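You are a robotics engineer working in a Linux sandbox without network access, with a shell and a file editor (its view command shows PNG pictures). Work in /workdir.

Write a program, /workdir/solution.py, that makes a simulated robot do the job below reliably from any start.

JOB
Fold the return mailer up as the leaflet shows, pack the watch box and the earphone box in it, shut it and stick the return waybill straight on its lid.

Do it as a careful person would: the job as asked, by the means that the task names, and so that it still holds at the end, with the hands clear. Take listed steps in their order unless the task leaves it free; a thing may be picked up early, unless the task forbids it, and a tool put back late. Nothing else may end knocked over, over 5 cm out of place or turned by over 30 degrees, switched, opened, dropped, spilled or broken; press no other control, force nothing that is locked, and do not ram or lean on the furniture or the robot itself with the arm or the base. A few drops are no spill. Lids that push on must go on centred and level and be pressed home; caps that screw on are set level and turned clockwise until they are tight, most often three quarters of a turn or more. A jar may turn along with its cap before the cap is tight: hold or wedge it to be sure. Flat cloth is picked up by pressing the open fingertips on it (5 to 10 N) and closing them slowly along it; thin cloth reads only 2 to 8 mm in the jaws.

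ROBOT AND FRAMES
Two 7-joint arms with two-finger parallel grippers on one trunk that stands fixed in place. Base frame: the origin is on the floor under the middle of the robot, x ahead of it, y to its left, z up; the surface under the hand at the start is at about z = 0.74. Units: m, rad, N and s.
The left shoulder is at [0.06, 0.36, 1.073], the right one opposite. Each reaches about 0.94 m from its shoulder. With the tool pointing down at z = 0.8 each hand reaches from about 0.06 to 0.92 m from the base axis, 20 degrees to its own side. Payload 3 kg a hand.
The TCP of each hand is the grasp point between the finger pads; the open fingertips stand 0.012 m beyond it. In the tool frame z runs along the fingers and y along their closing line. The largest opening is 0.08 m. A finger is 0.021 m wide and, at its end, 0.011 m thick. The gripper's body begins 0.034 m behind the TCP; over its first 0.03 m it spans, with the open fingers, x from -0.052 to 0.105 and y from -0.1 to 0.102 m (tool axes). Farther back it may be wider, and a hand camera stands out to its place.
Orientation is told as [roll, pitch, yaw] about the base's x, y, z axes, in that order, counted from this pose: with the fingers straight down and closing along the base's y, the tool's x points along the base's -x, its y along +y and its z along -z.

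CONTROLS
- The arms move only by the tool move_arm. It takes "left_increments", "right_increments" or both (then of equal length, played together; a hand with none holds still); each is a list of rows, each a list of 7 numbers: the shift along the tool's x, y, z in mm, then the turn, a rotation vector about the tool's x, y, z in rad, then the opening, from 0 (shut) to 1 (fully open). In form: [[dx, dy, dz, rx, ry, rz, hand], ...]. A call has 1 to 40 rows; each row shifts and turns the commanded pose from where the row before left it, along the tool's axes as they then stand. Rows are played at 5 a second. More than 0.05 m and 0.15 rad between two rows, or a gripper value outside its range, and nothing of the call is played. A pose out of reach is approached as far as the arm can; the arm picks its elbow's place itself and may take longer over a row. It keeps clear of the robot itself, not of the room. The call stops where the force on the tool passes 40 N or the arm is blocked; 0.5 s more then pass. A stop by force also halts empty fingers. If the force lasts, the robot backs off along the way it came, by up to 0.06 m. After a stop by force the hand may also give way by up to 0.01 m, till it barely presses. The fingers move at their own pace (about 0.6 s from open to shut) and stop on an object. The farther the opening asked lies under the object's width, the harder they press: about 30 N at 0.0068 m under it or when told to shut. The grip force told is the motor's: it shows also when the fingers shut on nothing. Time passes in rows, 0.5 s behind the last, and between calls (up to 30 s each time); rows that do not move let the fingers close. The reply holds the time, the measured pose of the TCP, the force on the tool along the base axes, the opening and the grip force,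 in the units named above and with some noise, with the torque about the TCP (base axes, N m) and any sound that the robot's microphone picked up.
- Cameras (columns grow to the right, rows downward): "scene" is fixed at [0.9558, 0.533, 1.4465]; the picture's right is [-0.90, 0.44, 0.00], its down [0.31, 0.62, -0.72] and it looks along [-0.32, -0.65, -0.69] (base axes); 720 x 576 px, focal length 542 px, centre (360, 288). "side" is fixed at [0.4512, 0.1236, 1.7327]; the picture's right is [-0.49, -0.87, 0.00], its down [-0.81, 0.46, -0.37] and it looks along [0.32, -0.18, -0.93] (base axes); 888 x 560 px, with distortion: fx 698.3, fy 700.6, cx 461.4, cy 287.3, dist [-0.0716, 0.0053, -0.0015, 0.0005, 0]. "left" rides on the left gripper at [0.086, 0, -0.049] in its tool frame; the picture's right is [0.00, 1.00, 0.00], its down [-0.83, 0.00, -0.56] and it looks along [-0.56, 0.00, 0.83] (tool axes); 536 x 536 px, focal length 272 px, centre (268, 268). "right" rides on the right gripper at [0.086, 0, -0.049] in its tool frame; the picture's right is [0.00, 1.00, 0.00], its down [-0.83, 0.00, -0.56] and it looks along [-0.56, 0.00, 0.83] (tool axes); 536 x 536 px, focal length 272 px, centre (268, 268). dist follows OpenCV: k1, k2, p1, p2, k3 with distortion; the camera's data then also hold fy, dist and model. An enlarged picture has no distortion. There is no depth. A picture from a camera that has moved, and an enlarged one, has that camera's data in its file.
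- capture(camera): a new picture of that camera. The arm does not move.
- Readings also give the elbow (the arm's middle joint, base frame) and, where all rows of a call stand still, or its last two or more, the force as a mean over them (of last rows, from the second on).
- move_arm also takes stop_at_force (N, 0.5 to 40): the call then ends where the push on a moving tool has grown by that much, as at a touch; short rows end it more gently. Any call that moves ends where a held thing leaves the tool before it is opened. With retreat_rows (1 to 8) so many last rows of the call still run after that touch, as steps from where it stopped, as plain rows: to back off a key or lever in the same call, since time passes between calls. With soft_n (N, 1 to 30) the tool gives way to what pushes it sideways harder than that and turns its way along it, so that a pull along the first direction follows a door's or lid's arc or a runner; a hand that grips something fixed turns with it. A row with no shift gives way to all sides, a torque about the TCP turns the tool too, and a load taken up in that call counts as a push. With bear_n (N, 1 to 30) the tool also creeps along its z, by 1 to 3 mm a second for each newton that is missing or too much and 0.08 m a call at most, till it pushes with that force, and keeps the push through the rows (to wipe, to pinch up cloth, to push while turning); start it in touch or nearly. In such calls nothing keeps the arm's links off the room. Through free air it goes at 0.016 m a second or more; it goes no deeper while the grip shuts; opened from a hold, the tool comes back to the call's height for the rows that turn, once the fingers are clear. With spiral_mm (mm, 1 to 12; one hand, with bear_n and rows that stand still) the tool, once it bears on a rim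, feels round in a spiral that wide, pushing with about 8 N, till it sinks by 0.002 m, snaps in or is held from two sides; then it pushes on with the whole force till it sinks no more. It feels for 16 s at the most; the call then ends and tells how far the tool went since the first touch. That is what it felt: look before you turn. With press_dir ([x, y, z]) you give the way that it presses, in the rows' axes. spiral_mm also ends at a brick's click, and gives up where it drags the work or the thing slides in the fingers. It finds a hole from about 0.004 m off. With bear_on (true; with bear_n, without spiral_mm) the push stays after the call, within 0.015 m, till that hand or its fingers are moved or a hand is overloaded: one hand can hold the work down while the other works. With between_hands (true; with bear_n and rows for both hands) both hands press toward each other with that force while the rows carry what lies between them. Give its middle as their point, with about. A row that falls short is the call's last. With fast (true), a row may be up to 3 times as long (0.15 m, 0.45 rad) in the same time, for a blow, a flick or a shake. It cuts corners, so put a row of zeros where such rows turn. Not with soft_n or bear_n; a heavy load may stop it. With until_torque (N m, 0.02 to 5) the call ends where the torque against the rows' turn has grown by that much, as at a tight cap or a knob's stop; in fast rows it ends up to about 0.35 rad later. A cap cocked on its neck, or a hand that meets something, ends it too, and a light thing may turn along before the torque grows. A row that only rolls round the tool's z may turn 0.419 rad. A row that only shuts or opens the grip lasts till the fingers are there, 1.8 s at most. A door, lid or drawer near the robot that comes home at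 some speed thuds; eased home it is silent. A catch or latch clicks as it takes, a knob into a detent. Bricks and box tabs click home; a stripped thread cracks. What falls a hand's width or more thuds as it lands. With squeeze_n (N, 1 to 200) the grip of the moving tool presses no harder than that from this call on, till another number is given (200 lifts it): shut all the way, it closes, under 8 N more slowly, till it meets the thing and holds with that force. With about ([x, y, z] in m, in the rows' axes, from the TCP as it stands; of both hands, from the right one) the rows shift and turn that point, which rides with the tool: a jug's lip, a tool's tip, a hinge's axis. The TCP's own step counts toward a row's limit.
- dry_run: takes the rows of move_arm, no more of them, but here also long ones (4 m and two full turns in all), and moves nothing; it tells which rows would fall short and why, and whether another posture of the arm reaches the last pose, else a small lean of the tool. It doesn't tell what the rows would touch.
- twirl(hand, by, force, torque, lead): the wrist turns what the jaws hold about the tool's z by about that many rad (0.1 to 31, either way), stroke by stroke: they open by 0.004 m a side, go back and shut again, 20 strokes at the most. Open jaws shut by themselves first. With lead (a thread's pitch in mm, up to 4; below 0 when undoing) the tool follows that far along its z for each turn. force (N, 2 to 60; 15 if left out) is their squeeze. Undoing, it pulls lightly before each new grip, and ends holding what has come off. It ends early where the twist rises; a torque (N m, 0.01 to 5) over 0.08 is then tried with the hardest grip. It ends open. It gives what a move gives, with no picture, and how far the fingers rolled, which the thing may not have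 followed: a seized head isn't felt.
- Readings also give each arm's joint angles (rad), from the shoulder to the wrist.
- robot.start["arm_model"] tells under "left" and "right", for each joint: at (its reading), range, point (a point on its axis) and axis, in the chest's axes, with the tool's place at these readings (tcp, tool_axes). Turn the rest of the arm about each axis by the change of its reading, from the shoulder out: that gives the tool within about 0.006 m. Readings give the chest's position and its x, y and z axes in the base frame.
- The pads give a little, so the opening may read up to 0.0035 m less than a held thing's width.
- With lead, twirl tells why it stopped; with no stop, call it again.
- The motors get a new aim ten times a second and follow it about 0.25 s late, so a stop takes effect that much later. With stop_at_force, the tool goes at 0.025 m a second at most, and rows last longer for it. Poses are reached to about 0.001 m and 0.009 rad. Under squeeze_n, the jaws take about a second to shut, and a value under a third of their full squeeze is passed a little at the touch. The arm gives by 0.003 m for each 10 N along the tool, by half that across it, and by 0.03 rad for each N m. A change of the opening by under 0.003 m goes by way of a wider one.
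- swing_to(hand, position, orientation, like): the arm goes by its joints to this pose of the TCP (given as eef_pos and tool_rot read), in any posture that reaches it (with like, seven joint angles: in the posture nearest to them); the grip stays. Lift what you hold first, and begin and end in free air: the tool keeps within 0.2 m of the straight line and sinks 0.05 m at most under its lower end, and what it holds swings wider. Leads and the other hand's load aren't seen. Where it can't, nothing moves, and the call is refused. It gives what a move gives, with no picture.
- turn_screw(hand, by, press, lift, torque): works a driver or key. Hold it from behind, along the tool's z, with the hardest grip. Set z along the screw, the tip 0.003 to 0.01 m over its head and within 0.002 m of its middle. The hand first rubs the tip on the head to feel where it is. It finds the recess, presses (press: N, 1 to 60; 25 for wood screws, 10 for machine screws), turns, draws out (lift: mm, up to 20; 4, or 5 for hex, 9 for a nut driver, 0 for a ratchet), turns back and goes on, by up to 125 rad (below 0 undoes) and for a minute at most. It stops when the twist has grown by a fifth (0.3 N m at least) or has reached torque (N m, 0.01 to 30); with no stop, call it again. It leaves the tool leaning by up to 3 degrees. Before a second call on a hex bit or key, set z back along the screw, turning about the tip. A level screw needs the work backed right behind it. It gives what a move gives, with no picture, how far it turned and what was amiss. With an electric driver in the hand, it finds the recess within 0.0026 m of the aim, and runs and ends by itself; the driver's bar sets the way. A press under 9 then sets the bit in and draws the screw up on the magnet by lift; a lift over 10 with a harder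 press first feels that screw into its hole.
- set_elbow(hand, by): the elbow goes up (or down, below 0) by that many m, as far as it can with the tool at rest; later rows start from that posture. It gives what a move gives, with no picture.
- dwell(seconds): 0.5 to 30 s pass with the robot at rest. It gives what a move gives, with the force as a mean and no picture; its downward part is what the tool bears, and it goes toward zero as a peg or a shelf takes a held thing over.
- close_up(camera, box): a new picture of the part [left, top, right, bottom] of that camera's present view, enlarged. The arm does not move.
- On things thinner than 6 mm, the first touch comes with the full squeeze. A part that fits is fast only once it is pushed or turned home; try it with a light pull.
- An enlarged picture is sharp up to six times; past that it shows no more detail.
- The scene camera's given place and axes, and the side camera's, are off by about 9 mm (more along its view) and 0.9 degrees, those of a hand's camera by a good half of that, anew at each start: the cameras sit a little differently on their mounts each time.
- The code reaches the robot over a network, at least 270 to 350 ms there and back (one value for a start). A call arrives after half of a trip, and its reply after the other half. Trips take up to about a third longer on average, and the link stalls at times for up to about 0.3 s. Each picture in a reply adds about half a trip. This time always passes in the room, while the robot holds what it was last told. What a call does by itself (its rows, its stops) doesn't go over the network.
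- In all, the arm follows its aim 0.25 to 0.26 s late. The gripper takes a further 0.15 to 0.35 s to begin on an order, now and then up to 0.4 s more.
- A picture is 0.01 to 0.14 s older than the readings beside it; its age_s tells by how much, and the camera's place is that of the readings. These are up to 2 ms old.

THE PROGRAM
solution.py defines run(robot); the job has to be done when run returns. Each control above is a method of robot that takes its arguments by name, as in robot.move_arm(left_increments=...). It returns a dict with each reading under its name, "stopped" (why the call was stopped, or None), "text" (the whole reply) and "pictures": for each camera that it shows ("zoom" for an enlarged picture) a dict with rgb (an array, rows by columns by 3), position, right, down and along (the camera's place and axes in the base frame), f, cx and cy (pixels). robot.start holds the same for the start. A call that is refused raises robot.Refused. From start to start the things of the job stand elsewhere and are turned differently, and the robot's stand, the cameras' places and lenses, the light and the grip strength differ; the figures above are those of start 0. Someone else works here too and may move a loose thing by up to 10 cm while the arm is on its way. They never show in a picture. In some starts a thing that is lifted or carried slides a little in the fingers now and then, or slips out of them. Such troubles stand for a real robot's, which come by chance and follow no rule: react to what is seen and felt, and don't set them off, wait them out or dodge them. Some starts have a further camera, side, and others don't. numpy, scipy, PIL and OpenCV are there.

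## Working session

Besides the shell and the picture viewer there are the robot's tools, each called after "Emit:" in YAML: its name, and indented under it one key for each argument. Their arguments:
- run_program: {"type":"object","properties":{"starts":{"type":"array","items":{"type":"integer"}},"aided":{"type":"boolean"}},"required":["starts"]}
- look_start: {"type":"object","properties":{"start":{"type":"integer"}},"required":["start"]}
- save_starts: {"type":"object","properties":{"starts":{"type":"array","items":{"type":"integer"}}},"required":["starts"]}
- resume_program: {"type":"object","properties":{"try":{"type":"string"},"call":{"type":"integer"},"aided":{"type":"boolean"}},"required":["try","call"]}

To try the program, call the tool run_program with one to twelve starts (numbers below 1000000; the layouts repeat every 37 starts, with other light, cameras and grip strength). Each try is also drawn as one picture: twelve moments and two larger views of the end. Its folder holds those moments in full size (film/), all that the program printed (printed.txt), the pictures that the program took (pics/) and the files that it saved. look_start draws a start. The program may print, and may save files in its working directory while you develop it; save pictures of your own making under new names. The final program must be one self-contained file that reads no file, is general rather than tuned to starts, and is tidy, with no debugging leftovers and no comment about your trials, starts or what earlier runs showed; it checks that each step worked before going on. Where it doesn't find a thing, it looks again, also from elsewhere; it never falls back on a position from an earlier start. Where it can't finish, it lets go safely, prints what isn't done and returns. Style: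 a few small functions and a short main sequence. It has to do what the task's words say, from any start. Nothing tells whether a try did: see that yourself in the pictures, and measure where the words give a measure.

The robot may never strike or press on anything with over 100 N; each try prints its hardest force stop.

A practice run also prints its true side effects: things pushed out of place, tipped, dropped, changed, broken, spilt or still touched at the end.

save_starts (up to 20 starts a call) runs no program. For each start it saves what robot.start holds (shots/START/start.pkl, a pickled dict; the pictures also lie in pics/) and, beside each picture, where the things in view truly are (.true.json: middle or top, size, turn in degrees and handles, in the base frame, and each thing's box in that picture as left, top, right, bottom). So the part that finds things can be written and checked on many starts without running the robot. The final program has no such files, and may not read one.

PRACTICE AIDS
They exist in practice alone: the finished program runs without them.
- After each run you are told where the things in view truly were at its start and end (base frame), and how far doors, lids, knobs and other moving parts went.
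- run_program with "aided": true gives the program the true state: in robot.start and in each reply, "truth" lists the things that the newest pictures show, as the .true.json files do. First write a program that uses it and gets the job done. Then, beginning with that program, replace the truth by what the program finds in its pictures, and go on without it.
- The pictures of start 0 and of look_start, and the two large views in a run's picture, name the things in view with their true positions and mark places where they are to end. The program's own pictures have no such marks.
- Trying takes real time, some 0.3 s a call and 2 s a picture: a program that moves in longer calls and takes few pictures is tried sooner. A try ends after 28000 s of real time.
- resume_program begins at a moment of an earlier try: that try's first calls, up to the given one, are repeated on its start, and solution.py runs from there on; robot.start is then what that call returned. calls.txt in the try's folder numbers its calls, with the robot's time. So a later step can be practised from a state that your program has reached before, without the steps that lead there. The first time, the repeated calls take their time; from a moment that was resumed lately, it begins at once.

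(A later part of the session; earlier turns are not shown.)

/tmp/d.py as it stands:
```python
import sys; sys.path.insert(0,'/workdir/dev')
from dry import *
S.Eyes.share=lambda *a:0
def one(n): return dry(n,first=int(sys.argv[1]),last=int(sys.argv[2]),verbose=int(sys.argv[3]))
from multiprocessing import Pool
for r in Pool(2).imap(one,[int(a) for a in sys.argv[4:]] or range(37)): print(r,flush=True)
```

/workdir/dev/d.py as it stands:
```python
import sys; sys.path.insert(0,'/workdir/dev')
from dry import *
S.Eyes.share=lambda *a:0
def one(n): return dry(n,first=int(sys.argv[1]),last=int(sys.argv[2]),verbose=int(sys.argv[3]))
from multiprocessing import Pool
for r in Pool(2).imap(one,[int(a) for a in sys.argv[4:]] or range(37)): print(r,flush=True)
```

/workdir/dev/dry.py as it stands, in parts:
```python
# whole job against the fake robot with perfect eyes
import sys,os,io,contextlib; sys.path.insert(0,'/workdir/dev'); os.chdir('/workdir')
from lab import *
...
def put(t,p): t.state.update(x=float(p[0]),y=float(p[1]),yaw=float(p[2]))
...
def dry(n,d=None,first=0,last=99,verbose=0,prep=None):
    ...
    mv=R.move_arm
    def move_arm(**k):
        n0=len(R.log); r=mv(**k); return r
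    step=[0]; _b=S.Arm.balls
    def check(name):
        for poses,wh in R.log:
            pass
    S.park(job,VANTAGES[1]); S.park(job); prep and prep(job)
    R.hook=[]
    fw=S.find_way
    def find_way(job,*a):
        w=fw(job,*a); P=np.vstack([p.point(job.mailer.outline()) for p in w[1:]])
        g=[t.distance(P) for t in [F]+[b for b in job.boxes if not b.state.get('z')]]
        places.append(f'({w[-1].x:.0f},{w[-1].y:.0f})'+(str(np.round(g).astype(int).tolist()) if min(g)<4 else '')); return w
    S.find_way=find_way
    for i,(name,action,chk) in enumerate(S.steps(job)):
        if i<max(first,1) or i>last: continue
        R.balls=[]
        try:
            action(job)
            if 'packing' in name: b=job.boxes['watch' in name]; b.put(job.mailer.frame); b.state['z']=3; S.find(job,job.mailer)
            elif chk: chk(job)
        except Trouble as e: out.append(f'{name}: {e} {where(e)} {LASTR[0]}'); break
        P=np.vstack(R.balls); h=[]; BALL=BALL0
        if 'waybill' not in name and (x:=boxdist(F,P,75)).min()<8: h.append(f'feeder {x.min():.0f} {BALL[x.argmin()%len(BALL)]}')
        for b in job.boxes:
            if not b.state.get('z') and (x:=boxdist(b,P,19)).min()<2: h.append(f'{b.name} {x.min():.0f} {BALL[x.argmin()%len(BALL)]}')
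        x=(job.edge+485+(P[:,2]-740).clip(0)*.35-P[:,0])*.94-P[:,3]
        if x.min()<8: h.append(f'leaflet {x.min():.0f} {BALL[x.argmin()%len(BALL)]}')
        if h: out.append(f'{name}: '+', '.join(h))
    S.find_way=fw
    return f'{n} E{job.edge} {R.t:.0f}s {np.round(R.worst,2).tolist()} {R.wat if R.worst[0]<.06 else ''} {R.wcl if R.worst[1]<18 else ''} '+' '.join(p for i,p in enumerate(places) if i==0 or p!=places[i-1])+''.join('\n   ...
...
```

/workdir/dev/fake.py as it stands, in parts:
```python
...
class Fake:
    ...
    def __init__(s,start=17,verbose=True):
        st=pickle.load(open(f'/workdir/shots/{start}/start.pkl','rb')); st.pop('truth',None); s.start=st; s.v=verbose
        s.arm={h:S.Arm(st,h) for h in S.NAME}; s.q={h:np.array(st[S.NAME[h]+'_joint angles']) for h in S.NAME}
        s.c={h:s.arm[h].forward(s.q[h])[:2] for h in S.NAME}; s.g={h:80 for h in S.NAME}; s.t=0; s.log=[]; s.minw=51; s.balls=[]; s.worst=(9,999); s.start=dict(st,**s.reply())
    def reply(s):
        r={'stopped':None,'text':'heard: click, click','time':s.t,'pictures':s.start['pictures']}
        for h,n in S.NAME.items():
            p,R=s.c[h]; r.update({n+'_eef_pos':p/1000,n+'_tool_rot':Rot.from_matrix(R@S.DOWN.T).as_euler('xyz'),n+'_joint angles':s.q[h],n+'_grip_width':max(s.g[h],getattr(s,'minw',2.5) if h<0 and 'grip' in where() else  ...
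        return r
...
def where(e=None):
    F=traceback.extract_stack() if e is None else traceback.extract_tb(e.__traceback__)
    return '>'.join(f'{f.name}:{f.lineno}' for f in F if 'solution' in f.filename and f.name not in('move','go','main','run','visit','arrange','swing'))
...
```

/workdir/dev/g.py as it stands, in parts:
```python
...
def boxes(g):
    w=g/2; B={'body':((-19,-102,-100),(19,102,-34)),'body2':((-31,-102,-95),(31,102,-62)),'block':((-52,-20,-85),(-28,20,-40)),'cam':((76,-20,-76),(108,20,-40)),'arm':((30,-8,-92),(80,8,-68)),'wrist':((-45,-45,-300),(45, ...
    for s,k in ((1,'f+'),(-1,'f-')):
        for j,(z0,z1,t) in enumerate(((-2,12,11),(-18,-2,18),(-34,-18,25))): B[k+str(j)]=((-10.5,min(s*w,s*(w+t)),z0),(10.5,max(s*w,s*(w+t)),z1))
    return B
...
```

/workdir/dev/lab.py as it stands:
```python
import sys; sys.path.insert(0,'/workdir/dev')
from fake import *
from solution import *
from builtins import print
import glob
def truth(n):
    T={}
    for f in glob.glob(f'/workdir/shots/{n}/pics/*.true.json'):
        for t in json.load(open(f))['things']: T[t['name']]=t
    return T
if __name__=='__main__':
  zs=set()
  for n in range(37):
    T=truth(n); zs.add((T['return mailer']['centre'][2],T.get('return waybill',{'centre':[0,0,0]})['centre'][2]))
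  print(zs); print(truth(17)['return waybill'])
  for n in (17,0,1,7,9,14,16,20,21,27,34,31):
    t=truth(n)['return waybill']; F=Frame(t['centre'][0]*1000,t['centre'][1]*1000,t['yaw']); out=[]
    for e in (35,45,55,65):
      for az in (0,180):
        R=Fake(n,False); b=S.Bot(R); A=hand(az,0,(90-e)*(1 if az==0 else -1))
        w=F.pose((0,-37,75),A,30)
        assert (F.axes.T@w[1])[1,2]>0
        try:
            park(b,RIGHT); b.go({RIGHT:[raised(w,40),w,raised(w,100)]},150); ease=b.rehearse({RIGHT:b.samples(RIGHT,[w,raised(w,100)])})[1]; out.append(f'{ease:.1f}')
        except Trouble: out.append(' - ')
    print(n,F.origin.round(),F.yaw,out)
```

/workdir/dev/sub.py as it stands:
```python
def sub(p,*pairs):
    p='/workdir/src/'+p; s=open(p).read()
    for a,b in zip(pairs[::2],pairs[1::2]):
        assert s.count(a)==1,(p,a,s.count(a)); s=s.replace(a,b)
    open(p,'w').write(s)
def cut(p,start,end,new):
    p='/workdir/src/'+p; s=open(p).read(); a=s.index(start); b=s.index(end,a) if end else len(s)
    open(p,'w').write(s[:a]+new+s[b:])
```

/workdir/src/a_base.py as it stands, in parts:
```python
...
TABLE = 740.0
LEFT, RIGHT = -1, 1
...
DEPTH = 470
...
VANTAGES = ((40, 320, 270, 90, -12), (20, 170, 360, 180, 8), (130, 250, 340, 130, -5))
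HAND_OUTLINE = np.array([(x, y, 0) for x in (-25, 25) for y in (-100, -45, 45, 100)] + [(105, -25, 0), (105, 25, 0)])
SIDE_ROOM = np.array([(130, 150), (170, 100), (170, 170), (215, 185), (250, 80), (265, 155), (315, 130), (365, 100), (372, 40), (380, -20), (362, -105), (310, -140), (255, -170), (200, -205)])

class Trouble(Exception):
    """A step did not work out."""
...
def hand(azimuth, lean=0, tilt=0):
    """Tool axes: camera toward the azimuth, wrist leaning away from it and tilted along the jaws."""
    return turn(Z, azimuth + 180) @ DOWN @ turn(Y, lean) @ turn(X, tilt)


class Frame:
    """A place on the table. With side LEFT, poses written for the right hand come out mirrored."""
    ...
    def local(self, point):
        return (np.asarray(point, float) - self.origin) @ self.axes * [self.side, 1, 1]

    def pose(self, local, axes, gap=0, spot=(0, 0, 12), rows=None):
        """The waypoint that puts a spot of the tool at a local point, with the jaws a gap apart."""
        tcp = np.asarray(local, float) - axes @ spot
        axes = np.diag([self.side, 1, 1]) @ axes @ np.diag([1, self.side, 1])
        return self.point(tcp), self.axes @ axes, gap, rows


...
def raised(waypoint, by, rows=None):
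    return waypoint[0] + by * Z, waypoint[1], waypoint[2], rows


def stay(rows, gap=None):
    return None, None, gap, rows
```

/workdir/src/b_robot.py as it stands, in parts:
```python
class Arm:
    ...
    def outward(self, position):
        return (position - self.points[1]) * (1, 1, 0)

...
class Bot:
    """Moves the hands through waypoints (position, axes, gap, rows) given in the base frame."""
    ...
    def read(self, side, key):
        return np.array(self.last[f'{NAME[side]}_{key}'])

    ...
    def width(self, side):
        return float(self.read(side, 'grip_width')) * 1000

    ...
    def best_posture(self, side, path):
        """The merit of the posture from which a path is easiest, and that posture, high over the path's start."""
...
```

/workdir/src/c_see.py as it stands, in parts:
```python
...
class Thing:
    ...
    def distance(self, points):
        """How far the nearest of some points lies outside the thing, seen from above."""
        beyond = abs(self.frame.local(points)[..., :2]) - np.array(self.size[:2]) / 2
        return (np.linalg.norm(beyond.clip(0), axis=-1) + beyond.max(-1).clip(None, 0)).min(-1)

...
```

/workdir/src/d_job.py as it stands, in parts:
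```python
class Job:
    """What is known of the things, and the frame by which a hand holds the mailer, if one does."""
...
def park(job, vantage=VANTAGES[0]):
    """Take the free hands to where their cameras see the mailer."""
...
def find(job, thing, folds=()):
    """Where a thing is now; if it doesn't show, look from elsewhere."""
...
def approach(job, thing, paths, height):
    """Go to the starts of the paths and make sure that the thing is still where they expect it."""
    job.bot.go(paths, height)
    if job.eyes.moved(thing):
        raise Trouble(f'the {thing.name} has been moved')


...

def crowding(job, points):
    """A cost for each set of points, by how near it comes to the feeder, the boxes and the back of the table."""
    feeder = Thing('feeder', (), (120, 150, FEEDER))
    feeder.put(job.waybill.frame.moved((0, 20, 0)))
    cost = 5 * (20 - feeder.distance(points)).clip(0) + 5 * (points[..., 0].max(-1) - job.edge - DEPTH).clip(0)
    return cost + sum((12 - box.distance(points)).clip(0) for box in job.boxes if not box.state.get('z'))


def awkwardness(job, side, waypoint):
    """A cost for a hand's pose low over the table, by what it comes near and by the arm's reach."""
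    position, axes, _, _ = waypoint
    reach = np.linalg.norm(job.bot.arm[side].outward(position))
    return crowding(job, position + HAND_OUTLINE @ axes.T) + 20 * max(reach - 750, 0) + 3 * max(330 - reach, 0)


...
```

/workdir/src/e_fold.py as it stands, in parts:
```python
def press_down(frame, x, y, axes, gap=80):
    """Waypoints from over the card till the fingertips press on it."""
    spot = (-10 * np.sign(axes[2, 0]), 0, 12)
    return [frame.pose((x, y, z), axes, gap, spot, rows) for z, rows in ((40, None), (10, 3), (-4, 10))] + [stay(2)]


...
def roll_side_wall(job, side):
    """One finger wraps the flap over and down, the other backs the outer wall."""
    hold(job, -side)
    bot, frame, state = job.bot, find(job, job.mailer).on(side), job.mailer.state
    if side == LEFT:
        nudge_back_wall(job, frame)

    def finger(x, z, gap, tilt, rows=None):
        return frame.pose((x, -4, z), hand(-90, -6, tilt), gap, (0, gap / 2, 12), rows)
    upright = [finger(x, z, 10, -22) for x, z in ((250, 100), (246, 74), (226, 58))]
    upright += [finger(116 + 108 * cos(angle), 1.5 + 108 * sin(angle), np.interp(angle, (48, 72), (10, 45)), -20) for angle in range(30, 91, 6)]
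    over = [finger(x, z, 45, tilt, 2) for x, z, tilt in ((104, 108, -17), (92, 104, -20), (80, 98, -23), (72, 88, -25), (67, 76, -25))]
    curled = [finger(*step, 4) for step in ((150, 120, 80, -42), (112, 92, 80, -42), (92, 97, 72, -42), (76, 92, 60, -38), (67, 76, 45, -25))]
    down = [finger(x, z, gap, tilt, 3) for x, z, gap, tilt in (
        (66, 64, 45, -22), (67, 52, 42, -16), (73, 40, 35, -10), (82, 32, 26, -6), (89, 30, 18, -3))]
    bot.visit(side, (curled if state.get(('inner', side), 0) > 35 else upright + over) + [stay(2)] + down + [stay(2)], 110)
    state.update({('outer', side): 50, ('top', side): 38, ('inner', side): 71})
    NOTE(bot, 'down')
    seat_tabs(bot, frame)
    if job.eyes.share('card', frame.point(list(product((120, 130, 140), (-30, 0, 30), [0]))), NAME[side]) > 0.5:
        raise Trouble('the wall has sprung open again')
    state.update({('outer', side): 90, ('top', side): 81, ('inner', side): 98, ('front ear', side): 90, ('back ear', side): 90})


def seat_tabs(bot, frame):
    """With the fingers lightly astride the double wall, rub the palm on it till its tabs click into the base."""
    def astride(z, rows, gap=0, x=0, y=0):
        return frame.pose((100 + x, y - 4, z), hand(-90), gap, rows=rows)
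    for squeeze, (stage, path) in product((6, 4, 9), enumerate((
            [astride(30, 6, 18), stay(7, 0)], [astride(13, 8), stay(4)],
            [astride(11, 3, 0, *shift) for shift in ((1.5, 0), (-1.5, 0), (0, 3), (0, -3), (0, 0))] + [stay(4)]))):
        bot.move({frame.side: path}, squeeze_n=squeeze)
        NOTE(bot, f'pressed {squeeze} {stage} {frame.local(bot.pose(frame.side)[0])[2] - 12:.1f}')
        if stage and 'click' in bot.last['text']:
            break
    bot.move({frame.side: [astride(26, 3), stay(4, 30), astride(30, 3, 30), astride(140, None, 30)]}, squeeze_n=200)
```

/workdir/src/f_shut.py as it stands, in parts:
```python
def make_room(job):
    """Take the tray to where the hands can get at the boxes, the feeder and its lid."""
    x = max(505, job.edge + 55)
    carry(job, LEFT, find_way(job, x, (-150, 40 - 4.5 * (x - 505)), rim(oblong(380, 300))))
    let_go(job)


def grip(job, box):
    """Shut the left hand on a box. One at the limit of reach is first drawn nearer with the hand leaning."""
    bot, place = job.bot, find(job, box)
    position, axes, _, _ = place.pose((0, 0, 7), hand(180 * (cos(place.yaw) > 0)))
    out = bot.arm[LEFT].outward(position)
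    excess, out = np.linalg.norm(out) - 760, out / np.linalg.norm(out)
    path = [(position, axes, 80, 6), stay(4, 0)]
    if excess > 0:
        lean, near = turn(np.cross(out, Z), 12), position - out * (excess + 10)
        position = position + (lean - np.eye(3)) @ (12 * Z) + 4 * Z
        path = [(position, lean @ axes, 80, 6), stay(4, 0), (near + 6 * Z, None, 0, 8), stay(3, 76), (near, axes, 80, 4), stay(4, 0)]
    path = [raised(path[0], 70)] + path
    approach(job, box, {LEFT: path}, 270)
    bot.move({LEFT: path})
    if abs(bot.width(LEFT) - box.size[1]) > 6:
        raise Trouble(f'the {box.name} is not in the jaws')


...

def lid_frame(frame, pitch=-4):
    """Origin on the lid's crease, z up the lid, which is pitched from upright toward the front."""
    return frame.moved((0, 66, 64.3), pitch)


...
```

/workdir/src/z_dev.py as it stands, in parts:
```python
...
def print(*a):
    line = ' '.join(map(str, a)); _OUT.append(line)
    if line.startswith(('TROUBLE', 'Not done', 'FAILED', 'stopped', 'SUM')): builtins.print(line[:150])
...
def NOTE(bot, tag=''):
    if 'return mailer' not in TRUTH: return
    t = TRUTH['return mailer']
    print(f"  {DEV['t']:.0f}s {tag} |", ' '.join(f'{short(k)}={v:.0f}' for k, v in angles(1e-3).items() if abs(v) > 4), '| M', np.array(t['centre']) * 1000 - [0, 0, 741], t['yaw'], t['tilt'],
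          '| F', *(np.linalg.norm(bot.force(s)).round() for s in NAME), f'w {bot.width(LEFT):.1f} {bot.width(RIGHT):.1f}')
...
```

```bash
cd /workdir; export OMP_NUM_THREADS=1; cat > /tmp/e.py <<'EOF'
import sys; sys.path.insert(0,'/workdir/dev')
from sub import *
cut('f_shut.py','def grip(job, box)','def lid_frame','''def grasp_path(job, box):
    """Down on a box with the left hand and up with it, the hand facing the way that suits it better."""
    def path(azimuth):
        around = place.pose((0, 0, 7), hand(azimuth), 80, rows=6)
        return [raised(around, 70), around, stay(4, 0), (around[0] + 100 * Z, around[1], 0, 6)]
    place = find(job, box)
    return min(map(path, (0, 180)), key=lambda path: awkwardness(job, LEFT, path[1]) - 40 * job.bot.best_posture(LEFT, path)[0] + 9 * path[1][1][0, 0])


def grip(job, box):
    """Pick a box up. One that lies far out is first drawn nearer under the fingertips."""
    bot, path = job.bot, grasp_path(job, box)
    position, axes, _, _ = path[1]
    out = bot.arm[LEFT].outward(position)
    excess = max(np.linalg.norm(out) - 760, (position + HAND_OUTLINE @ axes.T)[:, 0].max() - job.edge - DEPTH - 20)
    if excess > 0:
        press = press_down(Frame(*position[:2], 0, z=TABLE + box.size[2]), 0, 0, hand(180, -12), 20)
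        near = press[-2][0] - out / out[0] * (excess + 15)
        press += [(near, None, None, 15), (near + 80 * Z, None, None, 6)]
        approach(job, box, {LEFT: press}, 270)
        bot.move({LEFT: press})
        path = grasp_path(job, box)
    approach(job, box, {LEFT: path}, 270)
    bot.move({LEFT: path})
    if abs(bot.width(LEFT) - box.size[1]) > 6:
        raise Trouble(f'the {box.name} is not in the jaws')


def pack(job, box):
    """The first box goes on the base and the second across it, with the hand tilted clear of the lid."""
    make_room(job)
    bot, frame = job.bot, find(job, job.mailer)
    point, axes = ((0, 5, 31), hand(-90)) if box is job.boxes[0] else ((0, -7, 69), hand(0, 0, 25))
    drop, over, beside = (frame.pose(at, axes, 0, (0, 0, 9)) for at in (point, (0, -22, 110), (-280, -50, 110)))
    grip(job, box)
    x, y, z = frame.local(bot.aim[LEFT][0])
    bot.move({LEFT: [(frame.point((min(x, -280), y, z)), None, 0, None)]}, step=25)
    approach(job, job.mailer, {LEFT: [beside, over, drop]}, 100)
    bot.move({LEFT: [over, raised(drop, 15, 5), raised(drop, 0, 4), stay(2)]}, step=30)
    NOTE(bot, 'lowered')
    bot.move({LEFT: [stay(4, box.size[1] + 8), (over[0], None, None, 6), (frame.point((-60, -90, 200)), None, None, None)]})


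''')
sub('e_fold.py',"+ [stay(2)] + down + [stay(2)], 110)","+ [stay(2)] + down + [stay(2), astride(frame, 30, 4, 18)], 110)")
cut('e_fold.py','def seat_tabs',None,'''def astride(frame, z, rows, gap=0, x=0, y=0):
    return frame.pose((100 + x, y - 4, z), hand(-90), gap, rows=rows)


def seat_tabs(bot, frame):
    """With the fingers lightly astride the double wall, rub the palm on it till its tabs click into the base."""
    at = partial(astride, frame)
    press = [at(30, 4), stay(7), at(13, 8), stay(4)]
    rub = [at(11, 3, 0, *shift) for shift in ((1.5, 0), (-1.5, 0), (0, 3), (0, -3), (0, 0))] + [stay(4)]
    for squeeze, path in product((6, 4, 9), (press, rub)):
        bot.move({frame.side: path}, squeeze_n=squeeze)
        NOTE(bot, f'pressed {squeeze} {frame.local(bot.pose(frame.side)[0])[2] - 12:.1f} grip {bot.read(frame.side, "gripper_force")}')
        if 'click' in bot.last['text']:
            break
    bot.move({frame.side: [at(26, 3), stay(4, 30), at(30, 3, 30), at(140, None, 30)]}, squeeze_n=200)
''')
sub('../dev/dry.py',"h.append(f'{b.name} {x.min():.0f} {BALL[x.argmin()%len(BALL)]}')","h.append(f'{b.name} {x.min():.0f} {BALL[x.argmin()%len(BALL)]} {P[x.argmin()].round()}')",
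 "    R.hook=[]\n","""    R.hook=[]
    def move(paths,*a,**k):
        mv0(paths,*a,**k)
        if 'grip' in where() and len(paths.get(-1,()))==6:
            b=min(job.boxes,key=lambda b:np.linalg.norm(b.frame.origin-paths[-1][2][0])); d=paths[-1][-1][0]-paths[-1][2][0]; b.state['x']+=d[0]; b.state['y']+=d[1]; places.append(f'drag{d[:2].round()}')
    mv0=job.bot.move; job.bot.move=move
""")
EOF
python3 /tmp/e.py; ./mk cheat=1; timeout 570 python3 dev/d.py 1 99 0 12 20 1 34 36 9 0 6 17 21 | cut -c1-250
```

```text
multiprocessing.pool.RemoteTraceback: 
"""
Traceback (most recent call last):
  File "/workdir/dev/d.py", line 4, in one
    def one(n): return dry(n,first=int(sys.argv[1]),last=int(sys.argv[2]),verbose=int(sys.argv[3]))
                       ~~~^^^^^^^^^^^^^^^^^^^^^^^^^^^^^^^^^^^^^^^^^^^^^^^^^^^^^^^^^^^^^^^^^^^^^^^^^
  File "/workdir/dev/dry.py", line 41, in dry
    action(job)
    ~~~~~~^^^^^
  File "/workdir/solution.py", line 1018, in roll_side_wall
    seat_tabs(bot, frame)
    ~~~~~~~~~^^^^^^^^^^^^
  File "/workdir/solution.py", line 1035, in seat_tabs
    NOTE(bot, f'pressed {squeeze} {frame.local(bot.pose(frame.side)[0])[2] - 12:.1f} grip {bot.read(frame.side, "gripper_force")}')
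                                                                                           ~~~~~~~~^^^^^^^^^^^^^^^^^^^^^^^^^^^^^
  File "/workdir/solution.py", line 206, in read
    return np.array(self.last[f'{NAME[side]}_{key}'])
                    ~~~~~~~~~^^^^^^^^^^^^^^^^^^^^^^^
KeyError: 'left_gripper_force'
"""

The above exception was the direct cause of the following exception:

Traceback (most recent call last):
  File "/workdir/dev/d.py", line 6, in <module>
    for r in Pool(2).imap(one,[int(a) for a in sys.argv[4:]] or range(37)): print(r,flush=True)
             ~~~~~~~~~~~~^^^^^^^^^^^^^^^^^^^^^^^^^^^^^^^^^^^^^^^^^^^^^^^^^
KeyError: 'left_gripper_force'
```

```bash
cd /workdir; export OMP_NUM_THREADS=1; sed -i "s/n+'_contact_force':np.zeros(3)/n+'_contact_force':np.zeros(3),n+'_gripper_force':0/" dev/fake.py; ./mk cheat=1 troubles=5; timeout 570 python3 dev/d.py 1 99 0 12 20 1 34 36 9 0 6 17 21 | cut -c1-250
```

```text
12 E335 932s [0.11, 33.13]   (425,-10)[24, 64, -8] (425,-10)[22, 90, -8] (495,-10) (525,0) (545,140) (505,20) (505,-40) drag[-70.  -1.]
20 E335 937s [0.08, 14.55]  ('pack:1078>make_room:1044>find_way:736>find:690>park:680', ['linkA', 'body']) (425,50) (495,50) (525,50) (545,160)[36, -16, 55] (505,20) (505,-10)
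     creasing the back wall: earphone box -5 corner [610. 246. 757.   5.]
1 E385 866s [0.13, 14.71]  ('pack:1078>make_room:1044>find_way:736>find:690>park:680', ['linkA', 'body']) (475,50) (525,50) (545,160) (505,20) (505,0)
34 E285 998s [0.07, 33.13]   (375,-30) (445,-30) (495,-30) (525,90) (505,-10) drag[-43.  10.] (505,-40)
36 E335 893s [0.17, 28.0]   (425,-90) (495,-80) (525,-70) (545,20) (505,-40) drag[-61.  20.] (505,-40)
9 E435 867s [0.19, 28.7]   (525,-110) (525,-60)[92, 44, -15] (525,-60)[92, 155, -15] (545,0) (505,-70) drag[-61.  25.] (505,-70)
     raising the back wall: watch box -14 finger [480. 142. 753.   8.]
0 E485 898s [0.27, 33.13]   (575,-130) (560,-120) (560,-70)[81, 151, -20] (560,-70)[103, 212, -20] (560,-10) (540,-130) drag[-63.   9.] (540,-130)
     raising the front wall: watch box -2 finger [635. 121. 766.   9.]
     raising the back wall: watch box -4 finger [613. 136. 764.   9.]
6 E385 873s [0.16, 16.4]  ('fold_ears:960', ['neck', 'linkA']) (475,-130)[37, -1, 46] (475,-130)[33, -1, 54] (525,-130)[32, -19, 40] (525,-80)[44, 20, -8] (525,-80)[73, 125, -8] (545,-10) (505,-80) drag[-53.  27.] (505,-80)
17 E335 943s [0.16, 33.13]   (425,-40) (495,-40) (525,-30) (545,110)[52, 91, -5] (505,-10) drag[-41.  12.] (505,-40)
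21 E435 642s [0.21, 33.13]   (525,0) (545,140) (505,20) drag[-31.   5.] (505,20)
     packing the watch box: the arms cannot make this move pack:1085>approach:699>leap:330 [47.91, -10.48, 355.43]
```

```bash
cd /workdir; export OMP_NUM_THREADS=1; cat > /tmp/e.py <<'EOF'
import sys; sys.path.insert(0,'/workdir/dev')
from sub import *
cut('a_base.py','HAND_OUTLINE =','SIDE_ROOM','''HAND_OUTLINE = np.array([*product((-22, 22), (-100, -50, 50, 100), [-34]), *product([105], (-25, 25), [-40]), (0, -50, 12), (0, 50, 12)])
''')
sub('c_see.py','''lies outside the thing, seen from above."""
        beyond = abs(self.frame.local(points)[..., :2]) - np.array(self.size[:2]) / 2
''','''lies outside the thing, as it stands on the table."""
        beyond = abs(self.frame.local(points)) - np.multiply(self.size, (0.5, 0.5, 1))
''')
sub('d_job.py',"5 * (points[..., 0].max(-1) - job.edge - DEPTH).clip(0)","5 * beyond_back(job, points).clip(0)",
"def crowding(",'''def beyond_back(job, points):
    """How far some points reach into the back of the table, where the leaflet leans."""
    return (points[..., 0] - 0.3 * (points[..., 2] - TABLE)).max(-1) - job.edge - DEPTH


def crowding(''',
"return crowding(job, position + HAND_OUTLINE @ axes.T) + 20 * max(reach - 750, 0) + 3 * max(330 - reach, 0)","return 3 * crowding(job, position + HAND_OUTLINE @ axes.T) + 20 * max(reach - 750, 0) + 8 * max(330 - reach, 0)")
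cut('f_shut.py','def grasp_path(job, box)','def lid_frame','''def fetch_path(job, box, onward):
    """Down on a box with the left hand, up and onward with it; the hand faces the way that suits it better."""
    def path(azimuth):
        around = place.pose((0, 0, 7), hand(azimuth), 80, rows=6)
        x, y, _ = job.mailer.frame.local(around[0])
        lifted = [(position, around[1], 0, 6) for position in (around[0] + 100 * Z, job.mailer.frame.point((min(x, -280), y, 107)))]
        return [raised(around, 70), around, stay(4, 0)] + lifted + onward
    place = find(job, box)
    return min(map(path, (0, 180)), key=lambda path: awkwardness(job, LEFT, path[1]) / 100 - job.bot.best_posture(LEFT, path)[0])


def draw_nearer(job, box, waypoint):
    """Draw a box toward the shoulder under the fingertips if it lies too far out for a grip; tells whether it did."""
    position, axes, _, _ = waypoint
    out = job.bot.arm[LEFT].outward(position)
    excess = max(np.linalg.norm(out) - 760, beyond_back(job, position + HAND_OUTLINE @ axes.T) - 5)
    if excess > 0:
        path = press_down(Frame(*position[:2], 0, z=TABLE + box.size[2]), 0, 0, hand(180, -12), 20)
        near = path[-2][0] - out / out[0] * (excess + 15)
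        path += [(near, None, None, 15), (near + 80 * Z, None, None, 6)]
        approach(job, box, {LEFT: path}, 270)
        job.bot.move({LEFT: path})
    return excess > 0


def pack(job, box):
    """The first box goes on the base and the second across it, with the hand tilted clear of the lid."""
    make_room(job)
    bot, frame = job.bot, find(job, job.mailer)
    point, axes = ((0, 5, 31), hand(-90)) if box is job.boxes[0] else ((0, -7, 69), hand(0, 0, 25))
    beside, over, drop = onward = [frame.pose(at, axes, 0, (0, 0, 9)) for at in ((-280, -50, 110), (0, -22, 110), point)]
    path = fetch_path(job, box, onward)
    if draw_nearer(job, box, path[1]):
        path = fetch_path(job, box, onward)
    approach(job, box, {LEFT: path}, 270)
    bot.move({LEFT: path[:3]})
    if abs(bot.width(LEFT) - box.size[1]) > 6:
        raise Trouble(f'the {box.name} is not in the jaws')
    bot.move({LEFT: path[3:5]})
    approach(job, job.mailer, {LEFT: onward}, 100)
    bot.move({LEFT: [over, raised(drop, 15, 5), raised(drop, 0, 4), stay(2)]}, step=30)
    NOTE(bot, 'lowered')
    bot.move({LEFT: [stay(4, box.size[1] + 8), (over[0], None, None, 6), (frame.point((-60, -90, 200)), None, None, None)]})


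''')
sub('../dev/dry.py',"if 'grip' in where() and len(paths.get(-1,()))==6:","if 'draw_nearer' in where() and 'approach' not in where():")
sub('../dev/fake.py',"h<0 and 'grip' in where()","h<0 and 'pack' in where() and 'make_room' not in where()")
EOF
python3 /tmp/e.py; ./mk cheat=1 troubles=5; (python3 dev/d.py 1 99 0 > /tmp/dry_all.txt 2>&1 &) ; sleep 200; cut -c1-250 /tmp/dry_all.txt
```

```text
0 E485 896s [0.27, 33.13]   (575,-130) (560,-120) (560,-70)[81, 163, -19] (560,-70)[103, 212, -19] (560,-10) (540,-130) drag[-63.   9.] (540,-130)
     raising the front wall: watch box -2 finger [635. 121. 766.   9.]
     raising the back wall: watch box -4 finger [613. 136. 764.   9.]
1 E385 643s [0.25, 14.71]  ('pack:1080>make_room:1049>find_way:741>find:690>park:680', ['linkA', 'body']) (475,50) (525,50) (545,160) (505,20) (505,0)
     packing the watch box: the arms cannot make this move pack:1092>approach:699>leap:330 [41.98, -8.99, 335.54]
2 E285 1032s [0.0, 33.13] ('raise_back_wall:893>carry:794>hold:783>approach:699', (0.0, 'l4'))  (375,0) (445,0) (495,10) (525,110) (505,-10) (505,-40)
3 E385 852s [0.2, 14.11]  ('pack:1080>make_room:1049>find_way:741>find:690>park:680', ['linkA', 'body']) (475,60) (525,60) (545,160) (505,20) (505,10)
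4 E385 900s [0.16, 15.08]  ('pack:1080>make_room:1049>find_way:741>find:690>park:680', ['linkA', 'body']) (475,40) (525,40) (545,160) (505,20) (505,0)
5 E285 941s [0.02, 33.13] ('stick_waybill:1191', (0.02, 'r4'))  (375,-40) (445,-40) (495,-30) (525,40) (505,-20) (505,-40)
6 E385 870s [0.16, 16.42]  ('fold_ears:965', ['neck', 'linkA']) (475,-130)[37, -1, 46] (475,-130)[33, -1, 54] (525,-120)[32, -18, 30] (525,-80)[53, 59, -8] (525,-80)[73, 133, -8] (545,-10) (505,-80) drag[-53.  27.] (505,-80)
7 E335 875s [0.19, 33.13]   (425,-130) (495,-130) (525,-60)[51, 52, -19] (525,-30)[138, 57, -19] (545,0) (505,-80)
     raising the back wall: watch box -15 finger [480. 142. 752.   8.]
8 E385 919s [0.19, 30.35]   (475,-60) (525,-60) (525,-50) (545,40) (505,-20) (505,-40)
9 E435 865s [0.19, 28.7]   (525,-110) (525,-60)[92, 75, -15] (525,-60)[92, 162, -15] (545,0) (505,-70) drag[-61.  25.] (505,-70)
     raising the back wall: watch box -14 finger [480. 142. 753.   8.]
```

```bash
cd /workdir; export OMP_NUM_THREADS=1; cat > /tmp/c.py <<'EOF'
import sys; sys.path.insert(0,'/workdir/dev')
from dry import *
ar=S.Bot.arrange
def arrange(b,paths,enough=.9):
    r=ar(b,paths,enough); print('  arrange',where()[-60:],round(r,2),b.read(-1,'joint angles').round(2)); return r
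S.Bot.arrange=arrange
bp=S.Bot.best_posture
def best(b,s,p):
    r=bp(b,s,p); print('  best',round(r[0],2),np.round(r[1],2),p[0][0].round(),round(np.degrees(np.arctan2(p[0][1][1,0],p[0][1][0,0])))); return r
S.Bot.best_posture=best
def prep(job):
    job.mailer.put(Frame(505,0,-90)); job.mailer.state.update({'back':85,'front':89,('outer',1):90,('outer',-1):90,('top',1):90,('top',-1):90,('inner',1):90,('inner',-1):90}); job.boxes[0].state['z']=3
print(dry(1,first=11,last=11,prep=prep)[:350])
EOF
python3 /tmp/c.py
```

```text
  arrange park:680 0.4 [ 0.1 -0.5  0.1  2.6  0.   1.   0.1]
  arrange park:680 0.9 [ 0.1 -0.2  0.1  2.2  0.   1.3  0.1]
  arrange park:680 0.4 [ 0.1 -0.2  0.1  2.2  0.   1.3  0.1]
  arrange park:680 0.9 [ 0.1 -0.1 -0.3  2.4  0.2  0.9 -1.9]
  arrange pack:1080>make_room:1049>find_way:741>find:690>park:680 0.4 [ 0.1 -0.1 -0.3  2.4  0.2  0.9 -1.9]
  arrange pack:1080>make_room:1049>find_way:741>find:690>park:680 0.9 [ 0.2 -0.1 -0.2  2.4  0.2  0.9 -1.7]
  best -0.64 [-1.5 -0.5  1.4  2.3  0.6  1.  -1. ] [553. 363. 829.] 151
  best -0.76 [-1.6 -0.8  1.4  2.3  0.9  1.2  2. ] [553. 363. 829.] -29
  arrange pack:1087>approach:699 0.4 [ 0.2 -0.1 -0.2  2.4  0.2  0.9 -1.7]
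  arrange pack:1087>approach:699 -0.54 [ 1.2  0.7 -1.1  2.3  1.   0.8 -1.2]
  best -0.64 [-1.5 -0.5  1.4  2.3  0.6  1.  -1. ] [553. 363. 829.] 151
  arrange pack:1092>approach:699 0.06 [-2.  -0.6  2.1  2.4  0.8  0.7 -1.1]
  arrange pack:1092>approach:699 -0.49 [-1.4 -0.4  2.   2.7  2.   0.1  0.2]
1 E385 38s [0.36, 134.01]   (505,0)
     packing the watch box: the arms cannot make this move pack:1092>approach:699>leap:330 [41.98, -8.99, 351.83]
```

```bash
cd /workdir; export OMP_NUM_THREADS=1; cat > /tmp/c.py <<'EOF'
import sys; sys.path.insert(0,'/workdir/dev')
from dry import *
R=Fake(1,0); job=S.Job(R); job.mailer.put(Frame(505,0,-90)); S.park(job); b=job.bot
for y in (20,-40,-130):
  F=Frame(505,y,-90)
  for az in (0,180):
    t=25 if az==0 else -25; out=[]
    for at,tl in (((-280,-50,110),t),((-280,-20,110),0),((-190,-30,110),t),((0,-22,110),t),((0,-7,69),t)):
        w=F.pose(at,hand(az,0,tl),0,(0,0,9)); r=b.best_posture(LEFT,[w]); out.append(f'{r[0]:.2f} {np.round(r[1],1).tolist()}')
    print(y,az,*out,sep=' | ')
EOF
python3 /tmp/c.py; cut -c1-250 /tmp/dry_all.txt | tail -n +14
```

```text
20 | 0 | 0.29 [-0.7, -0.9, 1.1, 2.8, 1.2, 0.7, 1.0] | 0.93 [0.1, -0.3, 0.0, 2.6, 0.0, 0.8, 1.7] | 0.02 [-0.7, -0.9, 1.2, 2.7, 1.1, 0.6, 1.2] | 0.91 [0.3, -0.0, 0.5, 2.4, -0.6, 0.5, -3.5] | 0.91 [0.3, -0.0, 0.4, 2.4, -0.6, 0.5, -3.5]
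20 | 180 | 0.55 [1.0, -0.8, -1.0, 2.8, -1.2, 0.7, -0.6] | 0.98 [0.3, -0.3, -0.1, 2.6, -0.0, 0.8, -1.4] | 0.34 [0.3, -0.4, 0.1, 2.8, -0.4, 0.3, -0.9] | 0.95 [0.2, -0.0, 0.5, 2.4, -0.6, 0.5, -0.4] | 0.95 [0.2, -0.0, 0.4, 2.4, -0.6, 0.5, -0.4]
-40 | 0 | 0.02 [-0.7, -0.9, 1.2, 2.8, 1.2, 0.7, 1.1] | 0.93 [0.2, -0.2, 0.1, 2.5, 0.0, 0.8, 1.8] | 0.19 [1.0, -0.3, -0.5, 2.7, -0.8, 0.5, -3.6] | 0.91 [0.5, 0.1, 0.3, 2.3, -0.6, 0.6, -3.4] | 0.91 [0.5, 0.1, 0.3, 2.2, -0.6, 0.6, -3.4]
-40 | 180 | 0.21 [0.5, -0.5, -0.3, 2.9, -0.7, 0.4, -0.8] | 0.98 [0.2, -0.2, 0.0, 2.5, 0.0, 0.8, -1.3] | 0.61 [0.2, -0.3, 0.3, 2.7, -0.4, 0.3, -0.7] | 0.94 [0.6, 0.1, 0.2, 2.3, -0.6, 0.6, -0.3] | 0.94 [0.5, 0.1, 0.3, 2.2, -0.6, 0.6, -0.3]
-130 | 0 | 0.32 [0.9, -0.4, -0.4, 2.7, -0.8, 0.5, -3.6] | 0.18 [-0.9, -0.6, 1.3, 2.4, 0.7, 1.0, 1.5] | 0.78 [0.5, -0.1, 0.1, 2.5, -0.6, 0.5, -3.6] | 0.88 [0.4, 0.3, 0.5, 2.0, -0.8, 0.8, -3.3] | 0.88 [-0.1, 0.6, 1.1, 1.9, -1.1, 1.0, -3.1]
-130 | 180 | 0.57 [0.3, -0.3, 0.2, 2.8, -0.4, 0.4, -0.7] | 0.98 [0.2, -0.1, 0.3, 2.4, 0.0, 0.9, -1.1] | 0.95 [0.3, -0.1, 0.4, 2.5, -0.5, 0.4, -0.5] | 0.93 [0.3, 0.3, 0.7, 2.0, -0.8, 0.8, -0.1] | 0.91 [-0.0, 0.5, 1.1, 1.9, -1.1, 1.0, -0.0]
9 E435 865s [0.19, 28.7]   (525,-110) (525,-60)[92, 75, -15] (525,-60)[92, 162, -15] (545,0) (505,-70) drag[-61.  25.] (505,-70)
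     raising the back wall: watch box -14 finger [480. 142. 753.   8.]
10 E385 908s [0.18, 33.13]   (475,-40) (525,-40) (525,-30) (545,100) (505,-10) (505,-40)
11 E285 941s [0.12, 33.13]   (375,-90) (445,-80) (495,-50) (525,60) (505,-90) (505,-70)
     raising the front wall: feeder 5 body
```

```bash
cd /workdir; export OMP_NUM_THREADS=1; pkill -f dev/d.py; cat > /tmp/e.py <<'EOF'
import sys; sys.path.insert(0,'/workdir/dev')
from sub import *
sub('f_shut.py','''    point, axes = ((0, 5, 31), hand(-90)) if box is job.boxes[0] else ((0, -7, 69), hand(0, 0, 25))
    beside, over, drop = onward = [frame.pose(at, axes, 0, (0, 0, 9)) for at in ((-280, -50, 110), (0, -22, 110), point)]
''','''    point, azimuth, tilt = ((0, 5, 31), -90, 0) if box is job.boxes[0] else ((0, -7, 69), 180, -25)
    _, near, over, drop = onward = [frame.pose(at, hand(azimuth, 0, tilt * part), 0, (0, 0, 9))
                                    for at, part in (((-280, -30, 110), 0), ((-190, -35, 110), 0.6), ((0, -22, 110), 1), (point, 1))]
''',"[over, raised(drop, 15, 5)","[near, over, raised(drop, 15, 5)")
EOF
python3 /tmp/e.py; ./mk cheat=1 troubles=5; (python3 dev/d.py 1 99 0 > /tmp/dry_all.txt 2>&1 &) ; sleep 100; cut -c1-250 /tmp/dry_all.txt
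```

```text
0 E485 888s [0.27, 33.13]   (575,-130) (560,-120) (560,-70)[81, 163, -19] (560,-70)[103, 212, -19] (560,-10) (540,-130) drag[-63.   9.] (540,-130)
     raising the front wall: watch box -2 finger [635. 121. 766.   9.]
     raising the back wall: watch box -4 finger [613. 136. 764.   9.]
1 E385 872s [0.22, 14.71]  ('pack:1080>make_room:1049>find_way:741>find:690>park:680', ['linkA', 'body']) (475,50) (525,50) (545,160) (505,20) (505,0)
2 E285 1008s [0.0, 33.13] ('raise_back_wall:893>carry:794>hold:783>approach:699', (0.0, 'l4'))  (375,0) (445,0) (495,10) (525,110) (505,-10) (505,-40)
3 E385 844s [0.2, 14.11]  ('pack:1080>make_room:1049>find_way:741>find:690>park:680', ['linkA', 'body']) (475,60) (525,60) (545,160) (505,20) (505,10)
```

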